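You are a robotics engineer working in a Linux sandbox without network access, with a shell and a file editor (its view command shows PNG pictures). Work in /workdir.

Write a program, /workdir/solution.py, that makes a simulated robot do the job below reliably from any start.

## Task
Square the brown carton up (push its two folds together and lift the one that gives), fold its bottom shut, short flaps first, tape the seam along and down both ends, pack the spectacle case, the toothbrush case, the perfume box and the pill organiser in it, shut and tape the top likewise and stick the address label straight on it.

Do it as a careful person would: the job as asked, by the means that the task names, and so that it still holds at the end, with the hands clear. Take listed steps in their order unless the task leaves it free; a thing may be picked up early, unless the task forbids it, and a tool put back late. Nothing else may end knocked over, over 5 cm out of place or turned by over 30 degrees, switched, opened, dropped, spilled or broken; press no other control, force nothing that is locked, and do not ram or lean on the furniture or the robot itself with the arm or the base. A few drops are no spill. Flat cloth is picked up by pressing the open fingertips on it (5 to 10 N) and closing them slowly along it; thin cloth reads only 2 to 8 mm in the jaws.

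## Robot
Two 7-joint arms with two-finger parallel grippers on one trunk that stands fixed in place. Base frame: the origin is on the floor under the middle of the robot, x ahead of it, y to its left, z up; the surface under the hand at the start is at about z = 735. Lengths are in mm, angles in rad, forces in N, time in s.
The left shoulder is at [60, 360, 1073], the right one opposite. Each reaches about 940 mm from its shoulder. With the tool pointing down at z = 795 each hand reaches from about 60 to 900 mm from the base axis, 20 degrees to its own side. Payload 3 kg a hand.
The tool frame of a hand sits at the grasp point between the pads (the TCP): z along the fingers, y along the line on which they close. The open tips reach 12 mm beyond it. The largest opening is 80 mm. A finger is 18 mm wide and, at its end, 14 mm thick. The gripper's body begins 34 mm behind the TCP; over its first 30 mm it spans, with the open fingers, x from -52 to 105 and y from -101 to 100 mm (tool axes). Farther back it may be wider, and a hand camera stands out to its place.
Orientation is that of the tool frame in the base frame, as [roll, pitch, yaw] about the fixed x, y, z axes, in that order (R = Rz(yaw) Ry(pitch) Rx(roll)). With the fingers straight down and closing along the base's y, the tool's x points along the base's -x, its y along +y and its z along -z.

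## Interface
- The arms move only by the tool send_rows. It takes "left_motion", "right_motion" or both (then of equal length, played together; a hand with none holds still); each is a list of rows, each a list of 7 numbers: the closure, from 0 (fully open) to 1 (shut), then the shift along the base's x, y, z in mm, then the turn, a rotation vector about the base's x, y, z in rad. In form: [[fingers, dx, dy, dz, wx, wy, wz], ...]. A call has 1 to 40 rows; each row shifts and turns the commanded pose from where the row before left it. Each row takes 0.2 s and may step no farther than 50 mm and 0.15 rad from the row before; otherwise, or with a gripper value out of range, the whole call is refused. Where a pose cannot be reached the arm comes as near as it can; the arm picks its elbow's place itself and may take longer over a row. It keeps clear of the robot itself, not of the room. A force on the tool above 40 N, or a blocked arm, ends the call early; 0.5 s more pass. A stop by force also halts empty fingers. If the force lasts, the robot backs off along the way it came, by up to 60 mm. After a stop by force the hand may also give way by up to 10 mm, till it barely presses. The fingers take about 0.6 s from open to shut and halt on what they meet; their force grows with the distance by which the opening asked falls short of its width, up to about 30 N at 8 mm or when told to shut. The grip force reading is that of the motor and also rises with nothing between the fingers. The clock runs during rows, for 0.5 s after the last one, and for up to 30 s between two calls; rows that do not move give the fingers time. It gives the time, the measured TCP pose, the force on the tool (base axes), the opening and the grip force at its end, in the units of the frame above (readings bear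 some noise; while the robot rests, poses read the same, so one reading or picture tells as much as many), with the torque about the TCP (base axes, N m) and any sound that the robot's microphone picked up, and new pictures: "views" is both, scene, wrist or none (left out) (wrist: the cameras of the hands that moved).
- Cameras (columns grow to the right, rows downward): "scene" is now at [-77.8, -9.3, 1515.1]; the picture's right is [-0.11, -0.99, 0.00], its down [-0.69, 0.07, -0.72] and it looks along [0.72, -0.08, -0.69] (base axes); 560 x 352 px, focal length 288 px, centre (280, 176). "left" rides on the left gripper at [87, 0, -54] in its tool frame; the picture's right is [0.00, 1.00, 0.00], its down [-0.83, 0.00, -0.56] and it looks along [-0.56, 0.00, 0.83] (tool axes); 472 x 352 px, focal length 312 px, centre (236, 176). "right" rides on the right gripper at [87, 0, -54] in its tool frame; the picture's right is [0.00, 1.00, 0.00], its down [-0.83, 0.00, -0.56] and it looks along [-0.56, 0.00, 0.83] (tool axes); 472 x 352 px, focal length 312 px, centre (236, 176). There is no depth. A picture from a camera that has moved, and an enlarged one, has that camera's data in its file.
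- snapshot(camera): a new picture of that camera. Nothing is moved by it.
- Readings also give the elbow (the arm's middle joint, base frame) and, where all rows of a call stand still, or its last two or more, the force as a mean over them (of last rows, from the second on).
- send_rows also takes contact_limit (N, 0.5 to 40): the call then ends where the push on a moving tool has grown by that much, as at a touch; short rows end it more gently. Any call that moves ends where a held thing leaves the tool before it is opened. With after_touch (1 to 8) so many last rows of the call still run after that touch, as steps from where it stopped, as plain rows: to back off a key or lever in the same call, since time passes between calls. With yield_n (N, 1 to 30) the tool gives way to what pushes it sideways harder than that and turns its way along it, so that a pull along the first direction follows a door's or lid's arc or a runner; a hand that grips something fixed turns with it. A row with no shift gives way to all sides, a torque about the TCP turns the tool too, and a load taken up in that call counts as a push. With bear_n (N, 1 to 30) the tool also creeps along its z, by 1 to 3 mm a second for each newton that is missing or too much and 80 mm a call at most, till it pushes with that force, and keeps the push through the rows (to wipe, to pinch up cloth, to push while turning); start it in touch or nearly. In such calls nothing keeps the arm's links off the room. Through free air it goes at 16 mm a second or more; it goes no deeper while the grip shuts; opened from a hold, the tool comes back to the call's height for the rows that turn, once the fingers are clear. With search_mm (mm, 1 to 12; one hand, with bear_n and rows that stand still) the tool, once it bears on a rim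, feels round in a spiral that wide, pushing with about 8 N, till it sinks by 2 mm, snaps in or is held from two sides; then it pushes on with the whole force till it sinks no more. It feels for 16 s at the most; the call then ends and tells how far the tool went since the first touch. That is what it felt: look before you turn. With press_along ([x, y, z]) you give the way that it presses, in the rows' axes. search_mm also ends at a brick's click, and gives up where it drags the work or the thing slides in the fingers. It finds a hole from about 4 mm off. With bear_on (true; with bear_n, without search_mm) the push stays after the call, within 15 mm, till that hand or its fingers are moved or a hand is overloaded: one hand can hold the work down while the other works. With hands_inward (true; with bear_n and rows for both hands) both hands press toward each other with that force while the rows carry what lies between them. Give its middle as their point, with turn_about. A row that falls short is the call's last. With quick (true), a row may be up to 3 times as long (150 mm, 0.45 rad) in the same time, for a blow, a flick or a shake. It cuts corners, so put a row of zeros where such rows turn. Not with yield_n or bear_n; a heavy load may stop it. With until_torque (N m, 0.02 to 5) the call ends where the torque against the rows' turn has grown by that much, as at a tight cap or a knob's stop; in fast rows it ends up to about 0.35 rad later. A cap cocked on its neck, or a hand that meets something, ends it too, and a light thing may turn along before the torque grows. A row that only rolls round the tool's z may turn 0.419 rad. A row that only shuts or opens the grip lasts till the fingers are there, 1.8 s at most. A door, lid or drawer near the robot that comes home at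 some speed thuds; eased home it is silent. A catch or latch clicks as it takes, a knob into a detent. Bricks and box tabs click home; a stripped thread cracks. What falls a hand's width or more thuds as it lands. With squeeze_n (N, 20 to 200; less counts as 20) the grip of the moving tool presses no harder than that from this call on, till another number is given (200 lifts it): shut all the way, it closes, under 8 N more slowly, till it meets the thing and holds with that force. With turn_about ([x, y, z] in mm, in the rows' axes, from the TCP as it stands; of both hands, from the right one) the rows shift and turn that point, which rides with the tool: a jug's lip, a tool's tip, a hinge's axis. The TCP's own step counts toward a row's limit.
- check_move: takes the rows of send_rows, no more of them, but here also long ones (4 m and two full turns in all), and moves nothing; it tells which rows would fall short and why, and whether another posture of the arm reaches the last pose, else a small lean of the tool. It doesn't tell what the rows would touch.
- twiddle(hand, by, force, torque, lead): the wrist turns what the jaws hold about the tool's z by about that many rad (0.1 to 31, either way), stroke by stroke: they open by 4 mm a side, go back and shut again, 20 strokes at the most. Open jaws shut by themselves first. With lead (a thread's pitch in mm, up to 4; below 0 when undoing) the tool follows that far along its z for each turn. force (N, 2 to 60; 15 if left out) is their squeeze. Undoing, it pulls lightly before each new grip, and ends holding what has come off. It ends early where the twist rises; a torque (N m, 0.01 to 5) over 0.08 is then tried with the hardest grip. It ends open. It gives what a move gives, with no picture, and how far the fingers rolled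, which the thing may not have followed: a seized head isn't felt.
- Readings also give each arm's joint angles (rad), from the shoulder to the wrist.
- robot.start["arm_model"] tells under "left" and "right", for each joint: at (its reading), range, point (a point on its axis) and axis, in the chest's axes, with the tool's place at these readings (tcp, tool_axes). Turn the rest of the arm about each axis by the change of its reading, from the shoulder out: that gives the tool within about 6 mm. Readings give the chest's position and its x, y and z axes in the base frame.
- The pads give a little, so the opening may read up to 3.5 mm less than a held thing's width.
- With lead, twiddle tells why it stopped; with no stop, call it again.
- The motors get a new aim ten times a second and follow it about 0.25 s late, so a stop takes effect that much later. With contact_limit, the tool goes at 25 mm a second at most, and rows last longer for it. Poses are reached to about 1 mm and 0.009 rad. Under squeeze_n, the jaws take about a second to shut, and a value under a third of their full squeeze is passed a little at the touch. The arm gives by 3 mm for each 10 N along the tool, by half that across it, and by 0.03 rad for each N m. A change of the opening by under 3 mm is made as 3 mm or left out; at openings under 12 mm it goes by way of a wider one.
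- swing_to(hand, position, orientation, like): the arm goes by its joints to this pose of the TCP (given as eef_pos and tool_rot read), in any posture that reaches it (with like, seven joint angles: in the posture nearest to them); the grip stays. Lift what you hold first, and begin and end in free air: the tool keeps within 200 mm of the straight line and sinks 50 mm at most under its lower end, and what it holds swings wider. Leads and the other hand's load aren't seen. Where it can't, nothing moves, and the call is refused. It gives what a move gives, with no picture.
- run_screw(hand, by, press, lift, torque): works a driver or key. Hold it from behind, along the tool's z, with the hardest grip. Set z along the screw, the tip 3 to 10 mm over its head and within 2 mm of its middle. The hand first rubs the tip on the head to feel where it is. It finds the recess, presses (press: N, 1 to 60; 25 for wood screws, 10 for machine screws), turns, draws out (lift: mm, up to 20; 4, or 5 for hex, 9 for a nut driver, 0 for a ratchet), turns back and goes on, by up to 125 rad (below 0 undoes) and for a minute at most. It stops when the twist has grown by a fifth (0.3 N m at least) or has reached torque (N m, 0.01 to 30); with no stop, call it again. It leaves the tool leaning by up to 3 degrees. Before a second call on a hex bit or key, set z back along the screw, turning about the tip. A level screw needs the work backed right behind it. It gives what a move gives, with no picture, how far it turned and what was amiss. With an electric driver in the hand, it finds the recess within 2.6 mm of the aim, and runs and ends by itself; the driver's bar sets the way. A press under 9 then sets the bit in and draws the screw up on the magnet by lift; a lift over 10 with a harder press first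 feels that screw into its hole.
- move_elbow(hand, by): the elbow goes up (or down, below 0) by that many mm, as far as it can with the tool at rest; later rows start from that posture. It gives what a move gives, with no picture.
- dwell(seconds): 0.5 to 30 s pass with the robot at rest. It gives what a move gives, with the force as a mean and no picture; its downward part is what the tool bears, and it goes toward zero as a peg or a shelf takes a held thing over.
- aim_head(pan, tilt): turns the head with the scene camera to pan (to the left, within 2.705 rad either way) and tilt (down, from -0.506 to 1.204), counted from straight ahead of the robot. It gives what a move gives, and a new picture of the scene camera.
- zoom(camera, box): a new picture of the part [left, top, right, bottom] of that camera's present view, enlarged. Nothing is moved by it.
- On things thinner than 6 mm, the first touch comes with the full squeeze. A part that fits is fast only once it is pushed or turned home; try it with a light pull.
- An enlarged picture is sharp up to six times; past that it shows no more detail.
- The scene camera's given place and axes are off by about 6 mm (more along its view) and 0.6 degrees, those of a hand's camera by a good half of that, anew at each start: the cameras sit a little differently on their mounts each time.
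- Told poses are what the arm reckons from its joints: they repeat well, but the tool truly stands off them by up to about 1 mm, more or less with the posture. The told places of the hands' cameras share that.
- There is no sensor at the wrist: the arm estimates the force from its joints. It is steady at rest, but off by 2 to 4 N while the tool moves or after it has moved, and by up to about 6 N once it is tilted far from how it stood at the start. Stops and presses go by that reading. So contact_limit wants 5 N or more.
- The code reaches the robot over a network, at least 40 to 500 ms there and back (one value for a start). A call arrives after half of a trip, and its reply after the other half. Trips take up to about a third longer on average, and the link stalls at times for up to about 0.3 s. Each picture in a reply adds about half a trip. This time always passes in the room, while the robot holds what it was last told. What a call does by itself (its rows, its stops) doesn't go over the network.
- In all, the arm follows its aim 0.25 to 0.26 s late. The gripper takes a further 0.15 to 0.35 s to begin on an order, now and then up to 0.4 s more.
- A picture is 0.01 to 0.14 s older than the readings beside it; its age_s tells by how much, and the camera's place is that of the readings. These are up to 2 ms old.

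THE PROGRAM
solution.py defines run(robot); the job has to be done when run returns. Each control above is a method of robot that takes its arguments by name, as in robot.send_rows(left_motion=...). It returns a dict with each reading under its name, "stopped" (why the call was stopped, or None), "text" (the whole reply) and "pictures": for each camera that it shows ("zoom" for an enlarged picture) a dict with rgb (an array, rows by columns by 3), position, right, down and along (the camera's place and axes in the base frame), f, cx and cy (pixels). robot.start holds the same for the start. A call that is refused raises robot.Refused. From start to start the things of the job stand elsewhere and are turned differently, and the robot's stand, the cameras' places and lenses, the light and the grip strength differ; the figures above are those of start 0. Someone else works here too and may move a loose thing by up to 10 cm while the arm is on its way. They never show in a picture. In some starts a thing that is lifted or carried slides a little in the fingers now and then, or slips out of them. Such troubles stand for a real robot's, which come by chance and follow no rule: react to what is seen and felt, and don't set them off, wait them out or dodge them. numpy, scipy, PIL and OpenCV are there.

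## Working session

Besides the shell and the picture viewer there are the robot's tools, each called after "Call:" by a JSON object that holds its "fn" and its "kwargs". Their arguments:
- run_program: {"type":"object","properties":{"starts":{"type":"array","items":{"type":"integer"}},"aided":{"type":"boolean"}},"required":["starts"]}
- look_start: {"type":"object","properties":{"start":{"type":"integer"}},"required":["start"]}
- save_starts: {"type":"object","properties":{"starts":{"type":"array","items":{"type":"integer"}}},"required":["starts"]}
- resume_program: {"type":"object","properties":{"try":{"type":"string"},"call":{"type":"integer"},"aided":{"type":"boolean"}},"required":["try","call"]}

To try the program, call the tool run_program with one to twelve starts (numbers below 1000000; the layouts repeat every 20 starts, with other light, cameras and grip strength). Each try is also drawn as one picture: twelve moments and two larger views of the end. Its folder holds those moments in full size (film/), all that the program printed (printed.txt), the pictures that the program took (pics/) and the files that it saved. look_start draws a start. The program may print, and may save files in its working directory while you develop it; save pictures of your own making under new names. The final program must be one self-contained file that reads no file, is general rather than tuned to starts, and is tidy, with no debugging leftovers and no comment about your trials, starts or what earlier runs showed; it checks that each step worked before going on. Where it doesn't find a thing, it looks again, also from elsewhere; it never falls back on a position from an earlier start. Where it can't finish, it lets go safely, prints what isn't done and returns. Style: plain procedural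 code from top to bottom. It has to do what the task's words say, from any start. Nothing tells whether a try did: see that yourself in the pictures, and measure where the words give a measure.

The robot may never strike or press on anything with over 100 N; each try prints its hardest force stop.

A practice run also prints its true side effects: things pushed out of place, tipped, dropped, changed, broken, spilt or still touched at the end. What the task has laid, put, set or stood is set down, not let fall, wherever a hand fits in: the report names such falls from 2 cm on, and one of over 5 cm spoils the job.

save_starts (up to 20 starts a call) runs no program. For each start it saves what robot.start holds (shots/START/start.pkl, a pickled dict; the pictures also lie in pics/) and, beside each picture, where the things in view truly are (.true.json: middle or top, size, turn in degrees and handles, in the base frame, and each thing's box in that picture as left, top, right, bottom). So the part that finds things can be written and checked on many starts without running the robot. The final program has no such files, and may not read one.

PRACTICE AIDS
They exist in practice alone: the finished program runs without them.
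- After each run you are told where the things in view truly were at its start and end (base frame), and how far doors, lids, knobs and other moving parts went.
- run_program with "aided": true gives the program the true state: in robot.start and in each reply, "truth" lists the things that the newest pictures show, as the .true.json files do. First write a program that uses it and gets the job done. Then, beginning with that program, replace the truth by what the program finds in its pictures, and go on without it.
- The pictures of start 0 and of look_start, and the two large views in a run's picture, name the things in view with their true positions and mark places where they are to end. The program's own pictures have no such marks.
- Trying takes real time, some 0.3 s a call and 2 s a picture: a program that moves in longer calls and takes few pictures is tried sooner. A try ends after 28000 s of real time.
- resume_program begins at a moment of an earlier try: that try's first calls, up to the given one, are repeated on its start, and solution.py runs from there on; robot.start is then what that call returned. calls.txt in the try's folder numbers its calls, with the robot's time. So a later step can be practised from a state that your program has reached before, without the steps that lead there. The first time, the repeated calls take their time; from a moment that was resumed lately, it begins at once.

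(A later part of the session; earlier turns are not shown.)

```bash
cd /workdir && wc src/*.py && cat src/a_base.py src/b_kin.py src/c_models.py
```

```text
  100   466  3193 src/a_base.py
  119   918  5813 src/b_kin.py
   77   754  4622 src/c_models.py
  198  1335 10272 src/d_see.py
  235  2118 13277 src/e_routes.py
  235  1175  9515 src/f_move.py
  151   965  7445 src/g_look.py
  605  3397 27186 src/h_steps.py
   93   523  3911 src/i_label.py
   28   187  1514 src/z_run.py
 1841 11838 86748 total
"""Make up a flat carton, pack it, tape it and label it with two arms.

Lengths are in mm, forces in N, joint angles in rad and all other angles in degrees.
A pose is (position, rotation matrix); a waypoint may add the closure of the fingers.
Things are modelled as sets of boxes, which serve both to find them in pictures and to keep clear of them.
"""
from functools import partial
from itertools import product

import cv2
import numpy as np
from scipy.optimize import least_squares
from scipy.spatial.transform import Rotation

HANDS = ('left', 'right')
UP = np.array([0., 0., 1.])
TABLE, TABLE_LENGTH = 735., 1100.

# The latest readings, the commanded poses and what is known of the cameras and the things.
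S = {}


# ---------------------------------------------------------------- geometry

def vec(*values):
    return np.array(values, float)


def unit(v):
    return v / np.linalg.norm(v)


def sin(angle):
    return np.sin(np.radians(angle))


def cos(angle):
    return np.cos(np.radians(angle))


def turn(axis, angle):
    return Rotation.from_rotvec(unit(axis) * np.radians(angle)).as_matrix()


def heading(yaw):
    """The level direction of this yaw and the one to its right."""
    return vec(cos(yaw), sin(yaw), 0), vec(sin(yaw), -cos(yaw), 0)


def wrap(angle, period=180):
    return (angle + period / 2) % period - period / 2


def tool(z, side):
    """Tool orientation with the fingers along z and the camera toward side."""
    z = unit(z)
    x = unit(side - z * (side @ z))
    return np.column_stack([x, np.cross(z, x), z])


def other_way(route):
    """The same route with the two fingers swapped."""
    return [(w[0], w[1] * vec(-1, -1, 1), *w[2:]) for w in route]


def between(a, b, step, angle):
    """Poses from a (left out) to b in steps of at most step mm and angle rad."""
    shift, spin = b[0] - a[0], Rotation.from_matrix(b[1] @ a[1].T).as_rotvec()
    n = int(max(np.linalg.norm(shift) / step, np.linalg.norm(spin) / angle)) + 1
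    return [(a[0] + shift * s, Rotation.from_rotvec(spin * s).as_matrix() @ a[1]) for s in np.arange(1, n + 1) / n]


def dense(route, step=40, angle=.15):
    return [route[0][:2]] + [p for a, b in zip(route, route[1:]) for p in between(a, b, step, angle)]


CORNERS = np.array([[i, j, k] for i in (0, 1) for j in (0, 1) for k in (0, 1)], float)


def block(low, high, axes=np.eye(3), origin=0.):
    """The eight corners of the box from low to high, in axes given as rows."""
    return origin + (np.array(low) + CORNERS * np.subtract(high, low)) @ np.array(axes)


def stand(boxes, x, y, yaw):
    """Boxes given in a thing's own frame, put on the table at this place."""
    return np.array(boxes) @ turn(UP, yaw).T + vec(x, y, TABLE)


def distance(points, boxes):
    """How far each point lies outside the nearest of the boxes (below 0 inside)."""
    nearest = np.full(points.shape[:-1], 999.)
    for box in boxes:
        sides = box[[4, 2, 1]] - box[0]
        size = np.linalg.norm(sides, axis=1)
        out = np.abs((points - box.mean(0)) @ (sides.T / size)) - size / 2
        nearest = np.minimum(nearest, np.linalg.norm(np.maximum(out, 0), axis=-1) + np.minimum(out.max(-1), 0))
    return nearest


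# ---------------------------------------------------------------- the arms' kinematics

LIMITS = np.array([[-2.862, 2.862], [-1.727, 1.727], [-2.862, 2.862], [.105, 3.036],
                   [-2.862, 2.862], [-.575, 3.124], [-3.647, 2.076]])
SHOULDER = {'left': vec(60, 360, 1073), 'right': vec(60, -360, 1073)}
SENSE = {'left': vec(-1, 1, -1, 1, -1, 1, -1), 'right': np.ones(7)}
LINKS = np.array([[0, 0, 0], [0, 0, 0], [0, 0, 316], [82.5, 0, 0], [-82.5, 0, 384], [0, 0, 0], [-88, 0, 0]])
REST = vec(0, -.5, 0, 1.9, 0, 1.74, 0)
# Balls that fill an arm, as (link, centre, radius), and a hand without its fingers, as (centre, radius).
ARM_BALLS = [(2, (0, 0, 0), 58), (2, (0, 0, -100), 62), (3, (0, 68, 0), 50), (3, (0, -68, 0), 50),
             (3, (-82.5, 0, 80), 60), (4, (0, 0, -200), 62), (4, (0, 0, 0), 58), (4, (0, 85, 0), 48),
             (4, (0, -85, 0), 48), (6, (0, 0, -35), 50), (6, (0, 0, 60), 50)]
ARM_RADII = np.array([ball[2] for ball in ARM_BALLS])
HAND_BALLS = np.array([(0, y, z, r) for y in (-80, -54, -27, 0, 27, 54, 80) for z, r in ((-56, 23), (-80, 27))]
                      + [(-37, 0, -60, 15), (-37, 0, -80, 15), (55, 0, -68, 16), (86, 0, -62, 19)])


def about(axis, angles):
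    matrix = np.zeros(np.shape(angles) + (3, 3))
    j, k = (axis + 1) % 3, (axis + 2) % 3
    matrix[..., axis, axis] = 1
    matrix[..., j, j] = matrix[..., k, k] = np.cos(angles)
    matrix[..., k, j] = np.sin(angles)
    matrix[..., j, k] = -np.sin(angles)
    return matrix


def chain(hand, q):
    """The frames of the seven joints and of the tool, for any array of postures."""
    q = q * SENSE[hand]
    p, R, frames = SHOULDER[hand], np.eye(3), []
    for i in range(7):
        p = p + R @ LINKS[i]
        R = R @ about(1 if i % 2 else 2, q[..., i])
        frames.append((p + 0 * R[..., 0], R))
    return frames + [(p + 207 * R[..., 2], R)]


def arm_balls(hand, q):
    frames = chain(hand, q)
    return np.stack([frames[i][0] + frames[i][1] @ vec(*centre) for i, centre, _ in ARM_BALLS], -2)


def hand_balls(p, R, closure=0.):
    """Rows of centre and radius that fill a hand with its fingers."""
    half = 40 * (1 - closure)
    fingers = [(0, side * (half + r - 1), z, r) for side in (1, -1) for z, r in ((5, 8), (-9, 10), (-24, 13))]
    balls = np.vstack([fingers, HAND_BALLS])
    return np.c_[p + balls[:, :3] @ R.T, balls[:, 3]]


def swept(route):
    """The balls of a hand all along a route."""
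    return np.vstack([hand_balls(*route[0])] + [hand_balls(p, R, *b[2:]) for a, b in zip(route, route[1:]) for p, R in between(a, b, 12, .12)])


def specks(boxes):
    """Balls of no size all over the boxes."""
    shares = np.mgrid[0:1:9j, 0:1:3j, 0:1:3j].reshape(3, -1).T
    return np.vstack([np.c_[box[0] + shares @ (box[[4, 2, 1]] - box[0]), 0 * shares[:, 0]] for box in boxes])


def room(balls, boxes, by=0.):
    """The least gap between the boxes and the balls, shifted by so much; it is exact up to 30 mm."""
    low = balls[balls[:, 2] - balls[:, 3] < np.max(boxes, axis=(0, 1))[2] + 30]
    return (distance(low[:, :3] + by, boxes) - low[:, 3]).min(initial=30)


def postures(hand, p, R, n=120):
    """All postures that reach a pose, for n angles of the last joint."""
    q7 = np.tile(np.linspace(-np.pi, np.pi, n, endpoint=False), 4)
    wrist_over, shoulder = np.repeat([0, 0, 1, 1], n), np.repeat([1, -1, 1, -1], n)
    R6 = R @ about(2, -q7)
    wrist = p - 207 * R[:, 2] + 88 * R6[..., 0] - SHOULDER[hand]
    a, b = 316 * 384 - 82.5 ** 2, 82.5 * 700
    with np.errstate(invalid='ignore', divide='ignore'):
        q4 = np.arctan2(b, a) + np.arccos(((wrist ** 2).sum(1) - 2 * 82.5 ** 2 - 316 ** 2 - 384 ** 2) / 2 / np.hypot(a, b))
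        u = about(1, -q4) @ vec(82.5, 0, 316) + LINKS[4]
        w = np.einsum('nji,nj->ni', R6, wrist)
        q5 = np.arcsin(-w[:, 1] / u[:, 0])
    q5 = np.where(wrist_over, np.pi - q5, q5)
    q6 = np.arctan2(u[:, 0] * np.cos(q5), u[:, 2]) - np.arctan2(w[:, 0], w[:, 2])
    z = R6 @ about(1, -q6) @ about(2, -q5) @ about(1, -q4)
    q1 = np.arctan2(shoulder * z[:, 1, 2], shoulder * z[:, 0, 2])
    q2 = shoulder * np.arccos(np.clip(z[:, 2, 2], -1, 1))
    q3 = np.arctan2(shoulder * z[:, 2, 1], -shoulder * z[:, 2, 0])
    q = np.stack([q1, q2, q3, q4, q5, q6, q7], 1) * SENSE[hand]
    q = wrap(q[np.isfinite(q).all(1)] - LIMITS.mean(1), 2 * np.pi) + LIMITS.mean(1)
    return q[((q > LIMITS[:, 0]) & (q < LIMITS[:, 1])).all(1)]


def in_reach(hand, waypoint):
    """Whether the arm gets there without stretching out straight."""
    return (postures(hand, *waypoint[:2])[:, 3] > .75).any()


def within_reach(hand, waypoint, spare=20):
    """The waypoint, drawn toward the shoulder till the arm reaches it with so much to spare."""
    inward = unit((SHOULDER[hand] - waypoint[0]) * vec(1, 1, 0))
    return raised(waypoint, inward * next((by for by in range(0, 300, 8) if in_reach(hand, raised(waypoint, inward * (by - spare)))), 300))


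def track(hand, q, poses):
    """The joint paths (pose, posture, joint) that the arm takes along the poses from the postures q."""
    q, path = np.atleast_2d(q), []
    for p, R in poses:
        for _ in range(3):
            frames = chain(hand, q)
            tip, facing = frames[-1]
            axes = np.stack([frames[i][1][..., 1 if i % 2 else 2] * SENSE[hand][i] for i in range(7)], 1)
            arms = tip[:, None] - np.stack([frames[i][0] for i in range(7)], 1)
            J = np.concatenate([np.cross(axes, arms) / 1000, axes], 2)
            error = np.concatenate([(p - tip) / 1000, Rotation.from_matrix(R @ facing.transpose(0, 2, 1)).as_rotvec()], 1)
            change = J @ np.linalg.solve(J.transpose(0, 2, 1) @ J + 1e-4 * np.eye(6), error[..., None])
            q = q + np.clip(change[..., 0], -.3, .3)
        path.append(q)


# ---------------------------------------------------------------- the things

# The carton: half its inside length and width, half the walls' height, the flaps' length, the card's thickness.
HALF_LONG, HALF_WIDE, HALF_HIGH, FLAP, CARD = 120., 85., 50.5, 85., 3.5
SHORT_HINGE = HALF_HIGH - CARD
# The height of the upper hinge line over the table, on the other flaps and on the closed bottom.
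RIM = {False: 2 * HALF_HIGH + FLAP + .5, True: 2 * HALF_HIGH + 2}
# The upper flaps' angles inward, from the right long one round by the short one ahead.
OPEN, TUCKED, SPREAD, SHUT = (0, 0, 0, 0), (0, 60, 0, 60), (-64, 0, -64, 0), (90, 90, 90, 90)
# The things to pack, in order: their size, and how much smaller their round edges make them look.
ITEMS = {'spectacle case': ((145, 52, 34), 10), 'perfume box': ((85, 45, 36), 2),
         'toothbrush case': ((185, 32, 26), 7), 'pill organiser': ((125, 34, 22), 5)}
# How high the label lies on its feeder, and how far to the right of the seam its middle is to go.
LABEL_HEIGHT, LABEL_LANE = 75., -43.
# The tape gun lies on its side. Its frame: from the middle of the handle, x toward the roller, z up.
GUN_HEIGHT = 29.
ROLLER = vec(236, -33, 0)
GUN = np.array([block((-57, -10, -14), (70, 10, 14)), block((0, -1, -25), (134, 1, 25), turn(UP, 59.7), vec(167.5, 64.7, 0))]
               + [block((-52, -14, -26), (52, 14, 26), turn(UP, a), vec(130.5, 26, 0)) for a in range(0, 180, 30)])
# What its side plate leaves in sight when it lies overturned.
OVERTURNED_GUN = np.array([block((-57, -10, -21), (54, 10, 7))]
                          + [[(130.5 + side * half, y, z) for half, y in edges for side in (1, -1) for z in (-27, 23)]
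                             for edges in (((50, -43), (37, -65)), ((37, -65), (14, -78)))])
# When it stands on its roll and its butt: all of it, and what is in sight from the side of its plate.
STANDING_GUNS = [np.array(boxes) @ (turn(vec(0, 1, 0), -20) @ turn(vec(1, 0, 0), -90)).T + 2 * UP for boxes in (
    GUN, [GUN[0], block((96, 52, -26), (165, 74, -10)), block((96, -22, -12), (165, 0, 26)), block((224, -45, -12), (248, -21, 25))])]


def panels(corners, hinge, lower, upper):
    """The walls round these four corners and their flaps, folded inward by the given angles (None for no flap)."""
    boxes = []
    for i in range(4):
        start, along = corners[i], corners[(i + 1) % 4] - corners[i]
        length = np.linalg.norm(along)
        along = along / length
        out = np.cross(along, hinge)
        boxes.append(block((0, 0, -HALF_HIGH), (length, CARD, HALF_HIGH), (along, out, hinge), start))
        for way, angle in ((-hinge, lower[i]), (hinge, upper[i])):
            if angle is not None:
                axes = along, out * cos(angle) + way * sin(angle), way * cos(angle) - out * sin(angle)
                boxes.append(block((2.5, 0, 0), (length - 2.5, CARD, FLAP), axes, start + way * (SHORT_HINGE if i % 2 else HALF_HIGH)))
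    return np.array(boxes)


def flat_carton(x, y, yaw):
    """The carton lying flat about the middle between its folds; its own y runs to the fold that lies on the table."""
    low, lifted = CARD, CARD + 2 * HALF_WIDE * sin(2)
    corners = [vec(0, 205, low), vec(0, -35, low), vec(0, -205, lifted), vec(0, 35, lifted)]
    return stand(panels(corners, vec(-1, 0, 0), [0] * 4, [0] * 4), x, y, yaw)


def carton(x, y, yaw, right=0., ahead=0., left=0., behind=0., shear=0., upright=False):
    """The standing carton, its seam along yaw, with the angles of its upper flaps."""
    z, lean = RIM[upright] - HALF_HIGH, HALF_WIDE * sin(shear)
    corners = [vec(a * HALF_LONG + b * lean, b * HALF_WIDE * cos(shear), z) for a, b in ((-1, -1), (1, -1), (1, 1), (-1, 1))]
    return stand(panels(corners, UP, [90 if upright else 0] * 4, [right, ahead, left, behind]), x, y, yaw)


def brick(x, y, yaw, size):
    return stand([block((-size[0] / 2, -size[1] / 2, 0), (size[0] / 2, size[1] / 2, size[2]))], x, y, yaw)


def gun(x, y, yaw, lift=0., pitch=0., roll=0., boxes=GUN):
    """The tape gun, which may be lifted and tilted by something under it."""
    return stand(boxes @ (turn(vec(0, 1, 0), pitch) @ turn(vec(1, 0, 0), roll)).T + UP * (GUN_HEIGHT + lift), x, y, yaw)


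def label(x, y, yaw, height=LABEL_HEIGHT):
    """The label, its long side along yaw."""
    return stand([block((-57, -38, height - .3), (57, 38, height))], x, y, yaw)


def feeder(x, y, yaw):
    """The feeder under the label at this place, with the label's free end."""
    return stand([block((-33, -60, 0), (85, 60, LABEL_HEIGHT)), block((-57, -38, LABEL_HEIGHT - 3), (0, 38, LABEL_HEIGHT))], x, y, yaw)
```

```bash
cd /workdir && cat dev/build.py && cat dev/lg.sh && cat dev/f.sh && cat dev/pr.py && ls dev
```

```text
"""build.py [final] | [run folder prefix or -] [state tag] [first] [last] [extra files]"""
import sys,glob,base64,pickle
src=''.join(open(f).read() for f in sorted(glob.glob('/workdir/src/?_*.py'))); a=sys.argv[1:]
if a[0]!='final':
    res=None
    if a[0]!='-':
        d=sorted(glob.glob('/workdir/runs/%s*'%a[0]))[0]; b=open('%s/state_%s.pkl'%(d,a[1]),'rb').read(); res=base64.b64encode(b).decode(); print('resume',d.split('/')[-1],'call',pickle.loads(b)[1])
    src+='\nRESUME=%r\nFIRST,LAST=%s,%s\n'%(res,a[2],a[3])+open('/workdir/dev/harness.py').read()+''.join(open(f).read() for f in a[4:])
compile(src,'solution.py','exec'); open('/workdir/solution.py','w').write(src)
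#!/bin/bash
for d in $(ls -d /workdir/runs/$(basename $(ls -d /workdir/runs/[0-9]* | tail -1) | cut -c1-3)*); do echo "=== $(basename $d)"; cut -c1-260 $d/log.txt | sed 's/ w0.0 g[12].\..//g; s/  */ /g; s/\[ /[/g' | grep -E "${1:-.}"; grep -A12 Traceback $d/printed.txt | tail -6; done
f () 
{ 
    awk -v a=$2 -v b=$3 '{n=substr($1,2)+0; if(n>=a&&n<=b)print}' runs/$1/log.txt | cut -c1-230 | sed 's/  */ /g'
}
import sys,glob,re,numpy as np
u=np.array([-.59,.81,0])
for pre in sys.argv[1:]:
  for d in sorted(glob.glob('/workdir/runs/%s*/log.txt'%pre)):
    out=[];F0=None;k=0
    for l in open(d):
        if '] hub' in l and ' F ' in l: F0=np.array(eval(l.split(' F ')[-1]));k=0
        m=re.search(r'press (\S+) in (\d+) .* F (.*)',l)
        if m and F0 is not None:
            F=np.array(eval(m[3]))-F0; out.append('%s%s/%s:%.1f'%('| ' if k==0 else '',m[1],m[2],F@[-u,[0,0,1],u][k%3])); k+=1
        if 'taped False' in l: out.append('FALSE')
    if out: print(d.split('/')[-2],*out)
L.py
L2.py
P.py
build.py
c1.py
e1.py
e10.py
e11.py
e12.py
e13.py
e14.py
e15.py
e16.py
e17.py
e18.py
e19.py
e2.py
e20.py
e21.py
e22.py
e23.py
e24.py
e25.py
e26.py
e27.py
e28.py
e29.py
e3.py
e30.py
e31.py
e32.py
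e33.py
e34.py
e35.py
e36.py
e37.py
e38.py
e39.py
e4.py
e40.py
e41.py
e42.py
e43.py
e44.py
e5.py
e6.py
e7.py
e8.py
e9.py
ed.py
f.sh
fake.py
g1.py
g10.py
g2.py
g3.py
g4.py
g5.py
g6.py
g7.py
g8.py
g9.py
harness.py
kin.py
last.sh
lay.py
lg.sh
lib0.py
lib1.py
lib2.py
lib3.py
lib4.py
lib5.py
lib6.py
mk.sh
mont.py
pc.py
pr.py
r1.py
vt.py
```

```bash
cd /workdir && cat src/d_see.py src/e_routes.py
```

```text
# ---------------------------------------------------------------- pictures

# Colours against the table's grey, as (least hue, most hue, least saturation, most saturation, least brightness).
COLOURS = {'carton': (15, 48, .25, 9, .08), 'gun': (-15, 50, .52, 9, .08), 'shaded gun': (-20, 46, .3, 9, .06),
           'red': (-20, 17, .45, 9, .12), 'spectacle case': (-170, -105, .22, 9, .1), 'perfume box': (-55, 4, .12, .55, .45),
           'toothbrush case': (155, 205, .32, 9, .1), 'pill organiser': (46, 75, .65, 9, .2),
           'label': (-180, 180, 0, .2, 1.22), 'paper': (-180, 180, 0, .22, .65), 'not dark': (-180, 180, 0, 9, .65)}


def project(view, points, mount=None):
    """Pixels and depths of points; mount is the camera's error as a shift and a rotation vector."""
    mount = S['mount'][view['camera']] if mount is None else mount
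    local = ((points - view['position']) @ view['axes'].T - mount[:3]) @ Rotation.from_rotvec(mount[3:]).as_matrix()
    depth = np.maximum(local[..., 2:], 5.)
    return view['f'] * local[..., :2] / depth + vec(view['cx'] - .5, view['cy'] - .5), depth[..., 0]


def on_level(view, pixel, z):
    """Where the ray through a pixel meets the height z."""
    mount = S['mount'][view['camera']]
    ray = vec(pixel[0] + .5 - view['cx'], pixel[1] + .5 - view['cy'], view['f'])
    ray = Rotation.from_rotvec(mount[3:]).apply(ray) @ view['axes']
    origin = view['position'] + mount[:3] @ view['axes']
    return origin + ray * (z - origin[2]) / min(ray[2], -1e-6)


def sample(image, pixels):
    """An image's values at these pixels, and nan outside it."""
    grid = np.clip(pixels, -9, 9999).astype(np.float32).reshape(-1, 1 if pixels.ndim < 3 else pixels.shape[-2], 2)
    values = cv2.remap(image.astype(np.float32), grid, None, cv2.INTER_LINEAR, borderValue=(np.nan,) * 3)
    return values.reshape(pixels.shape[:-1] + image.shape[2:])


def silhouette(view, boxes):
    image = np.zeros(view['rgb'].shape[:2], np.uint8)
    for pixels in project(view, boxes)[0]:
        cv2.fillConvexPoly(image, cv2.convexHull(np.clip(pixels * 8, -1e5, 1e5).astype(np.int32)), 1, shift=3)
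    return image


def hidden_by_robot(view):
    """The pixels that the robot itself covers."""
    hidden = np.zeros(view['rgb'].shape[:2], np.uint8)
    for hand in HANDS:
        p, R = pose(hand)
        half = S[hand + '_width'] / 2
        fingers = [block((-11, side * (half - 1), -36), (11, side * (half + thick), tip), R.T, p)
                   for side in (1, -1) for thick, tip in ((18, 14), (30, -12))]
        hidden |= silhouette(view, np.array(fingers))
        if hand == view['camera']:
            continue
        arm = np.c_[arm_balls(hand, joints(hand)), ARM_RADII]
        limbs = [np.linspace(arm[i], arm[j], 6) for i, j in ((0, 1), (4, 5), (5, 7), (5, 8), (6, 9), (9, 10))]
        balls = np.vstack(limbs + [arm, hand_balls(p, R)[6:]])
        for pixel, depth, radius in zip(*project(view, balls[:, :3]), balls[:, 3]):
            if depth > radius and np.abs(pixel).max() < 1e4:
                cv2.circle(hidden, (int(pixel[0]), int(pixel[1])), int(view['f'] * (radius + 6) / depth), 1, -1)
    return hidden > 0


def make_view(camera, picture):
    view = dict(picture, camera=camera, axes=np.array([picture[k] for k in ('right', 'down', 'along')], float))
    view['hidden'] = hidden_by_robot(view)
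    return view


def set_white(views):
    """Take a camera's grey from the middle of the table."""
    near, right, left = S['table']
    grid = np.mgrid[near + 20:near + 340:40j, right + 230:left - 100:60j].reshape(2, -1).T
    points = np.c_[grid, np.full(len(grid), TABLE)]
    colours = np.vstack([sample(np.where(v['hidden'][..., None], np.nan, v['rgb']), project(v, points)[0]) for v in views])
    logs = np.log(colours[np.isfinite(colours).all(1)] + 5)
    greys = logs[np.ptp(logs, axis=1) < .28]
    white = np.median(greys if len(greys) > 20 else logs, axis=0)
    for reach in (.2, .12, .08):
        off = logs - white
        near = (np.ptp(off, axis=1) < reach) & (np.abs(off[:, 1]) < .3)
        white = np.median(logs[near], axis=0) if near.any() else white
    S['white'][views[0]['camera']] = np.exp(white) - 5


def mask(view, colour):
    """Which pixels have this colour."""
    if colour not in view:
        light = cv2.GaussianBlur(view['rgb'].astype(np.float32), (0, 0), .8) / S['white'][view['camera']]
        r, g, b = np.log(light + .02).transpose(2, 0, 1)
        x, y = (2 * r - g - b) / 6 ** .5, (g - b) / 2 ** .5
        hue0, hue1, pale, deep, dark = COLOURS[colour]
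        saturation = np.hypot(x, y)
        view[colour] = (((np.degrees(np.arctan2(y, x)) - hue0) % 360 <= hue1 - hue0) & (saturation >= pale) & (saturation < deep)
                        & (light.max(2) > dark))
    return view[colour]


def outline(view, boxes, colour, reach):
    """Match points on the outline of the boxes with the nearest border of the colour, within reach mm.

    Gives the points (as two corners and a share), the normals in mm a pixel, the matched pixels and the number tried.
    """
    pixels = project(view, boxes)[0]
    ends, shares = [], []
    for k, corners in enumerate(pixels):
        hull = cv2.convexHull(corners.astype(np.float32), returnPoints=False)[:, 0]
        for i, j in zip(hull, np.roll(hull, -1)):
            n = min(int(np.linalg.norm(corners[j] - corners[i]) / 5), 150)
            ends += [(8 * k + i, 8 * k + j)] * n
            shares += list((np.arange(n) + .5) / n)
    ends, shares = np.array(ends + [(0, 7)]), np.array(shares + [.5])[:, None]
    a, b = boxes.reshape(-1, 3)[ends.T]
    at, depth = project(view, a + (b - a) * shares)
    along = np.diff(pixels.reshape(-1, 2)[ends], axis=1)[:, 0]
    normal = along[:, ::-1] * vec(1, -1) / (np.linalg.norm(along, axis=1, keepdims=True) + 1e-9)
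    scale = depth / view['f']
    offsets = np.linspace(-1, 1, 41) * np.maximum(reach / scale, 2.5)[:, None]
    lines = at[:, None] + offsets[..., None] * normal[:, None]
    seen = (sample(silhouette(view, boxes), at + 2.5 * normal) < .1) & (sample(view['hidden'], lines).sum(1) == 0)
    profile = sample(cv2.GaussianBlur(mask(view, colour).astype(np.float32), (0, 0), 1), lines) - .5
    steps = (profile[:, :-1] >= 0) & (profile[:, 1:] < 0)
    rows, i = np.arange(len(at)), np.where(steps, np.abs(np.arange(40) - 19.5), 99).argmin(1)
    found = seen & steps[rows, i]
    part = profile[rows, i] / (profile[rows, i] - profile[rows, i + 1] + 1e-9)
    border = lines[rows, i] + part[:, None] * (lines[rows, i + 1] - lines[rows, i])
    return ends[found], shares[found], (normal * scale[:, None])[found], border[found], seen.sum()


def fit(model, guess, spread, colour, views, reaches=(14, 8, 4), cameras=()):
    """Fit model(*values) to the borders of a colour, and with it the mounts of the named cameras.

    The values stay within about spread of the guess. Gives them and the share of the outline that matches.
    """
    n = len(guess)
    values = np.r_[guess, np.zeros(6 * len(cameras))]
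    prior = values.copy()
    spread = np.r_[spread, np.ravel([vec(4, 4, 7, .008, .008, .008) * (1 if c == 'scene' else .55) for c in cameras])]

    def errors(values):
        corners = model(*values[:n]).reshape(-1, 3)
        mounts = dict(zip(cameras, values[n:].reshape(-1, 6)))
        out = []
        for view, (ends, shares, normal, border, _) in zip(views, matches):
            a, b = corners[ends.T]
            out.append(((project(view, a + (b - a) * shares, mounts.get(view['camera']))[0] - border) * normal).sum(1))
        return np.concatenate(out)

    def cost(values):
        off = errors(values)
        return np.r_[np.sign(off) * np.sqrt(np.log1p((off * 4 / reach) ** 2)), 2 * (values - prior) / spread]

    for reach in reaches:
        matches = [outline(view, model(*values[:n]), colour, reach) for view in views]
        values = least_squares(cost, values, x_scale=spread, max_nfev=12).x
        S['mount'].update(zip(cameras, values[n:].reshape(-1, 6)))
    return values[:n], (np.abs(errors(values)) < 2.5).sum() / max(sum(match[4] for match in matches), 25)


def search(model, starts, colour, views):
    """From each start, shift and turn the model till it covers the most of the colour; the best come first."""
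    gains = [np.where(view['hidden'], 0, mask(view, colour) * 2 - 1).astype(np.int8) for view in views]

    def cover(values):
        boxes = model(*values)
        return sum((silhouette(view, boxes) * gain).sum() for view, gain in zip(views, gains))

    results = []
    for start in starts:
        values = np.array(start, float)
        best = cover(values)
        for step in (24, 12, 6, 3):
            for _ in range(8):
                trials = values + np.eye(3, len(values))[[0, 1, 2, 0, 1, 2]] * vec(1, 1, .6, -1, -1, -.6)[:, None] * step
                scores = [cover(trial) for trial in trials]
                if max(scores) <= best:
                    break
                values, best = trials[np.argmax(scores)], max(scores)
        results.append((best, values))
    return [values for _, values in sorted(results, key=lambda result: -result[0])]


def on_feeder(view, place):
    """The share of the feeder round a label at this place that is dark, as it should be."""
    rim = (silhouette(view, feeder(*place[:2], 0)) > silhouette(view, label(*place[:2], 0))) & ~view['hidden']
    return (rim & ~mask(view, 'not dark')).sum() / max(rim.sum(), 1)


def patches(view, colour, z, area):
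    """The places, at height z, of the patches of a colour that are about area mm2 large in the picture."""
    image = cv2.morphologyEx((mask(view, colour) & ~view['hidden']).astype(np.uint8), cv2.MORPH_OPEN, np.ones((2, 2), np.uint8))
    _, _, stats, middles = cv2.connectedComponentsWithStats(image)
    found = []
    for pixels, middle in zip(stats[1:, cv2.CC_STAT_AREA], middles[1:]):
        place = on_level(view, middle, z)
        ratio = pixels * (project(view, place)[1] / view['f']) ** 2 / area
        if .15 < ratio < 3 and 380 < place[0] < 1080 and abs(place[1]) < 850 and (colour != 'label' or on_feeder(view, place) > .45):
            found.append((abs(np.log(ratio)), place))
    return [place for _, place in sorted(found, key=lambda patch: patch[0])[:4]]


# ---------------------------------------------------------------- routes

def tip_at(point, z, side, closure):
    """The waypoint that puts the middle between the fingertips on a point."""
    R = tool(z, side)
    return point - 12 * R[:, 2], R, closure


def raised(waypoint, shift):
    return (waypoint[0] + shift, *waypoint[1:])


def carton_axes(place, upright):
    """The seam's direction u, the direction w to its right, and points from the middle of the upper hinge lines."""
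    u, w = heading(place[2])
    return u, w, lambda a, b, h: vec(place[0], place[1], TABLE + RIM[upright] + h) + u * a + w * b


def half_diagonal(angle):
    """How far the flat carton's two folds are from its middle when they have opened by this angle."""
    return np.hypot(HALF_LONG + HALF_WIDE * cos(angle), HALF_WIDE * sin(angle))


def squaring_routes(flat, goal):
    """Stages of (step, {hand: route}) that square the flat carton up and stand it at goal, bottom flaps up."""
    def pair(middle, frame, left, right, lean):
        ways = []
        for side, offset in ((1, left), (-1, right)):
            R = frame @ turn(vec(1, 0, 0), -side * lean) @ tool(-UP, vec(0, side, 0))
            ways.append((middle + frame @ offset - R @ vec(-9, 0, 12), R, .45))
        return ways

    def folds(angle, push):
        """Where the two folds are when the walls have opened by this angle and the right fold has risen."""
        tilt = angle * .415
        return (vec(-12, 205 - 240 * (1 - cos(tilt)) - push, 3.5 + 240 * sin(tilt) + min(angle, 1)),
                vec(-12, -205 + 170 * (1 - cos(angle - tilt)) + push, 9 + 170 * sin(angle - tilt) - min(angle, 3)))

    def lying(angle, push, height=0):
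        return pair(vec(flat[0], flat[1], TABLE + height), turn(UP, flat[2]), *folds(angle, push), 7)

    def carried(x, y, z, angle, lean, roll, yaw):
        half = half_diagonal(angle) - 2
        return pair(vec(x, y, z), turn(UP, yaw) @ turn(vec(0, 1, 0), roll), vec(-12, half, 0), vec(-12, -half, 0), lean)

    start = vec(flat[0], flat[1], TABLE) + turn(UP, flat[2]) @ (sum(folds(60, 3)) / 2 * vec(0, 1, 1))
    air, down = vec(goal[0] - 50, goal[1] + 40, 950), vec(goal[0], goal[1], TABLE + HALF_HIGH + FLAP + .5)
    yaw = goal[2] - 53
    keys = np.array([(*start, 60, 7, 0, flat[2]), (*(start + air)[:2] / 2, 940, 75, 50, 0, flat[2] / 2),
                     (*air, 85, 90, 0, 0), (*air, 95, 90, 90, 0), (*down + 26 * UP, 126, 90, 90, yaw),
                     (*down, 126, 90, 90, yaw), (*down, 60, 90, 90, yaw)])
    stages = [(45, [lying(0, -9, 130)]), (15, [lying(0, -9, 45), lying(0, -9, 10)]), (5, [lying(0, -9)]), (4, [lying(0, 7)]),
              (5, [lying(6, 7), lying(12, 7), lying(20, 6), lying(28, 5)]), (10, [lying(45, 4), lying(60, 3)])]
    for a, b, n in zip(keys, keys[1:], (16, 12, 20, 14, 5, 20)):
        stages.append((45, [carried(*key) for key in np.linspace(a, b, n + 1)[1:]]))
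    stages.append((45, [[raised(way, 150 * UP) for way in stages[-1][1][-1]]]))
    return [(step, {hand: [both[i] for both in ways] for i, hand in enumerate(HANDS)}) for step, ways in stages]


def bending_route(hand, place, shear, goal, angle):
    """One hand's part in pushing the standing carton's folds together till they open by this angle, and leaving it at goal."""
    def fold(place, opened, gap, height):
        out = heading(place[2] + 35)[0] * (1 if hand == 'left' else -1)
        middle = vec(place[0], place[1], TABLE + 150 + height)
        return tip_at(middle + out * (half_diagonal(opened) + gap), -out * cos(15) - UP * sin(15), UP, .72)

    start = place - vec(0, 0, shear * .37)
    return ([fold(start, 90 - shear, 35, 150), fold(start, 90 - shear, 35, 0), fold(start, 110, 0, 0)]
            + [fold(goal, angle, 0, 0), fold(goal, 90, 35, 0), fold(goal, 90, 35, 150)])


def tucking_route(hand, place, side):
    """One hand's part in bending a short bottom flap far inward, where it keeps the carton square."""
    u, w, at = carton_axes(place, False)
    out = u * np.sign(u[1]) * (1 if hand == 'left' else -1)

    def finger(angle):
        lean = np.interp(angle, [-20, 30, 128], [14, 20, 32])
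        point = at(0, -26 * side, -CARD) + out * HALF_LONG + 46 * (UP * cos(angle) - out * sin(angle))
        point += (out * cos(angle) + UP * sin(angle)) * (CARD + 14 * abs(cos(angle + lean)))
        return tip_at(point, -out * sin(lean) - UP * cos(lean), w * side, 1.)

    above = raised(finger(-20), 70 * UP)
    return [above] + [finger(a) for a in (*np.linspace(-20, 128, 20), 110, 90, 70, 50)] + [above]


def dragging_routes(place, shear, goal, upright):
    """Routes that pinch one of the two flaps that stand up and drag the carton to goal, clear of the table's edge."""
    routes = []
    spin = wrap(goal[2] - place[2])
    for side in (1, -1):
        def pinch(share, height, closure):
            x, y, yaw = place + share * vec(goal[0] - place[0], goal[1] - place[1], spin)
            inside = S['table'][0] + 118 - 2 * abs(yaw - 90) if 0 < share < 1 and not upright else 0
            u, w, at = carton_axes((max(x, inside), y, yaw), upright)
            if upright:
                return at(side * (HALF_LONG + CARD / 2), 0, 60 + height), tool(-UP, w), closure
            return at(-side * HALF_WIDE * sin(shear), side * (HALF_WIDE * cos(shear) + CARD / 2), 67 + height), tool(-UP, u), closure

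        route = [pinch(0, 90, .4), pinch(0, 0, .4)] + [pinch(s, 0, 1) for s in np.linspace(0, 1, 9)] + [pinch(1, 0, .4), pinch(1, 90, .4)]
        routes += [route, other_way(route)]
    return routes


def closing_routes(place, upright, flaps):
    """The parts of both hands in shutting the upper flaps, which stand at these angles."""
    u, w, at = carton_axes(place, upright)
    far, near = flaps[0], flaps[2]

    def level(depth, b, h, closure, pitch, roll=0):
        side = UP * cos(roll) - w * sin(roll)
        return tip_at(at(HALF_LONG - depth, b, h), -u * cos(pitch) - side * sin(pitch), side, closure)

    def pinch(angle, closure, depth=33):
        return level(depth, HALF_WIDE - 68 * sin(angle) + 1.75 * cos(angle), 68 * cos(angle) + 1.75 * sin(angle), closure, 8, angle)

    def straddle(depth, b, h):
        return tip_at(at(depth + 40 - HALF_LONG, b, h) + 9 * leaning[:, 0], leaning[:, 2], w, 0.)

    def above(a, b, h):
        return tip_at(at(a, b, h), -UP, -u, 0.)

    def hook(angle, depth, gap):
        """One open finger behind the near long flap, depth below its edge."""
        edge = at(50, -HALF_WIDE, 0) + (w * sin(angle) + UP * cos(angle)) * FLAP - (w * cos(angle) - UP * sin(angle)) * CARD
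        back, across = w * sin(angle * .45) + UP * cos(angle * .45), w * cos(angle * .45) - UP * sin(angle * .45)
        return tip_at(edge + across * (40 - gap) - back * depth, -back, -u, 0.)

    leaning = tool(w * sin(25) - UP * cos(25), w)
    near_short = [(-15, 10, 130), (-15, 10, 62), (-3, 10, 62), (29, 10, 55), (52, 6, 35), (56, 6, 29)]
    far_short = [(-25, 130), (-15, 58), (0, 58), (34, 54), (34, 25), (34, -8)]
    held = straddle(80, 2, -6)
    return {
        'shorts': {'left': [level(d, 40, h + 8.5, 1., 15) for d, h in far_short], 'right': [straddle(*x) for x in near_short]},
        'hold shorts': {'right': [straddle(63, 2, 11), straddle(80, 2, 7), held]},
        'reach long': {'left': [level(-20, 40, 25, 1., 15), pinch(far, .3, -20), pinch(far, .3)]},
        'first long': {'left': [pinch(a, 1.) for a in np.linspace(far, 62, int((62 - far) / 8) + 1)]},
        'cross over': {'right': [raised(held, UP * h - w * 15) for h in (25, 125)] + [above(50, -57, 120)] * int(near < -20)
                       + [hook(near, -35, 16), hook(near, 22, 16)]},
        'second long': {'right': [hook(a, 16 - a / 10, 0) for a in np.arange(near + 10, -4, 10)]
                        + [above(50, 70 * sin(a) - 3.5 * cos(a) - 45, 70 * cos(a) + 3.5 * sin(a)) for a in (10, 20, 32, 43)] + [above(50, 0, 36)]},
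        'let go': {'left': [pinch(62, .75), pinch(62, .75, -20)]},
        'press': {'right': [above(50, 0, 3)]},
        'reach seam': {'left': [level(-20, 0, 40, 0., 20), level(30, 0, 25, 0., 20)]},
        'take over': {'left': [level(30, 0, 3, 0., 20)]},
        'shift': {'right': [above(50, 0, 40), above(-85, 0, 40), above(-85, 0, 10)]},
        'press again': {'right': [above(-85, 0, -1)]}}


def hold(place, upright, beside, height):
    """The left hand's waypoint over the shut flaps: across the seam, or beside the way of the tape gun."""
    u, w, at = carton_axes(place, upright)
    a, b, bearing, lean, closure = (60, 60, 18, 45, .4) if beside else (58, -2, 42, 24, 0.)
    out = w * cos(bearing) + u * sin(bearing)
    return tip_at(at(a, b, height + 2 + 9 * sin(lean)), -out * sin(lean) - UP * cos(lean), out, closure)


# The right hand's grasps in the tape gun's frame, and the arm's posture at the beginning of a strip.
GRASPS = {name: (vec(*seat), tool(vec(sin(pitch), 0, -cos(pitch)), vec(camera, 0, 0))) for name, seat, pitch, camera in (
    ('taping', (56, 0, 2.5), 28, 1), ('pulling', (42, 0, 2), -9, 1), ('far', (52, 0, 12), -30, -1),
    ('butt', (-26, 0, 0), 0, 1), ('roll', (118, -1, 58), 4, -1))}
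TAPING_POSTURE = vec(.65, 1.1, -1.05, 1.4, 2.2, 1.3, -1.35)


def taping_routes(place, upright):
    """The parts of the tape gun's way up one end, along the seam and down the other end, its roller just off the card."""
    u, w, at = carton_axes(place, upright)

    def roller(a, h, tilt):
        nose = -u * sin(tilt) - UP * cos(tilt)
        frame = np.column_stack([nose, np.cross(-w, nose), -w])
        return at(a, 0, h) + frame @ (seat - ROLLER), frame @ facing, 1.

    seat, facing = GRASPS['taping']
    low = (-200, 80 - RIM[upright], -25)
    parts = {'come': [low, (-152, -65, -25)],
             'first end': [(-142, -65, -25), (-139, -65, -25), (-137.5, -35, -25), (-137, -3, -25)],
             'first edge': [(-128, 16, -25), (-121, 20, -25)],
             'seam': np.linspace((-112, 18, -25), (-60, 18, 0), 6),
             'rest of seam': [*np.linspace((-30, 18, 4), (60, 18, 15), 4), *np.linspace((70, 18, 20), (112, 18, 38), 5)],
             'second edge': [(122, 15, 50), (133, 13, 58), (140, 3, 64)],
             'second end': [(139, -9, 65), (137, -30, 63), (133, -63, 58)],
             'leave': [(170, -50, 50), (170, 60, 45), (60, 80, 15), (-170, 55, -15), low]}
    return {name: [roller(*x) for x in ways] for name, ways in parts.items()}


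def hanging_route(place, side):
    """The way from the lying tape gun's butt up to where it hangs along the fingers, with the camera toward its nose (1) or butt."""
    route = []
    for swung, above in [(angle, 0) for angle in range(0, 61, 10)] + [(60, 75)]:
        frame = turn(UP, place[2]) @ turn(vec(1, 0, 0), -22 * sin(swung) * sin(place[2]))
        route.append((vec(place[0], place[1], TABLE + GUN_HEIGHT) + frame @ vec(245 - 271 * cos(swung), 0, 271 * sin(swung) + above),
                      frame @ tool(vec(sin(swung / 2.2), 0, -cos(swung / 2.2)), vec(side, 0, 0)), 1.))
    return [within_reach('right', way) for way in route]


def tipping_route(goal):
    """The way down of the tape gun that is held across its roll, tilted so far that it will come to lie flat at goal."""
    frame = turn(UP, goal[2] + 20) @ turn(vec(1, 0, 0), 48)
    down = stand([(113, 75, 0)], *goal)[0] + frame @ vec(-14, 28, 88), frame @ ROLL_GRASP[1], 1.
    return [raised(down, 70 * UP), down]


def turning_route(hand, place, goal):
    """One hand's part in turning the carton over about a diagonal, with a corner between its fingers."""
    def corner(middle, bearing, roll, pitch, gap):
        axis = heading(bearing)[0]
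        out = axis if hand == 'left' else -axis
        z = -out * cos(pitch) - UP * sin(pitch)
        return tip_at(middle + out * (135.3 + gap + 9 * sin(pitch)), z, turn(axis, roll) @ -UP, .55)

    first, last = (place[2] - 32.8) % 180, 92
    start, end = vec(place[0], place[1], TABLE + 126), vec(goal[0], goal[1], TABLE + 74)
    air = (start + end) / 2 + UP * 116
    return ([corner(start + 110 * UP, first, 0, 15, 50), corner(start, first, 0, 15, 30)]
            + [corner(start + h * UP, first, 0, 15, -3) for h in (0, 15)]
            + [corner(air, (first + last) / 2, roll, 0, -3) for roll in range(0, 181, 15)]
            + [corner(end + h * UP, last, 180, 15, gap) for h, gap in ((15, -3), (0, -3), (0, 35), (110, 55))])


def spreading_route(hand, place, upright):
    """One hand's part in bending a long flap far outward, so that it stays out of the way."""
    u, w, at = carton_axes(place, upright)
    out = w * np.sign(w[1]) * (1 if hand == 'left' else -1)
    near = out[0] < 0

    def finger(angle):
        lean = np.interp(angle, [0, 60, 130], [30, 10, 10] if near else [0, -5, -5])
        point = at(0, 0, 0) + out * (HALF_WIDE - max(0, lean - angle) * .3) + np.interp(angle, [0, 60], [65, 55]) * (out * sin(angle) + UP * cos(angle))
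        return tip_at(point + (UP * sin(angle) - out * cos(angle)) * 9 * abs(cos(angle + lean)), -out * sin(lean) - UP * cos(lean), out, 1.)

    return ([raised(finger(-10), 90 * UP + out * 80 * near), raised(finger(-10), 45 * UP)]
            + [finger(a) for a in (-10, 15, 30, 45, 60, 75, 90, 110, 130, 110, 90, 60)] + [raised(finger(60), 120 * UP)])
```

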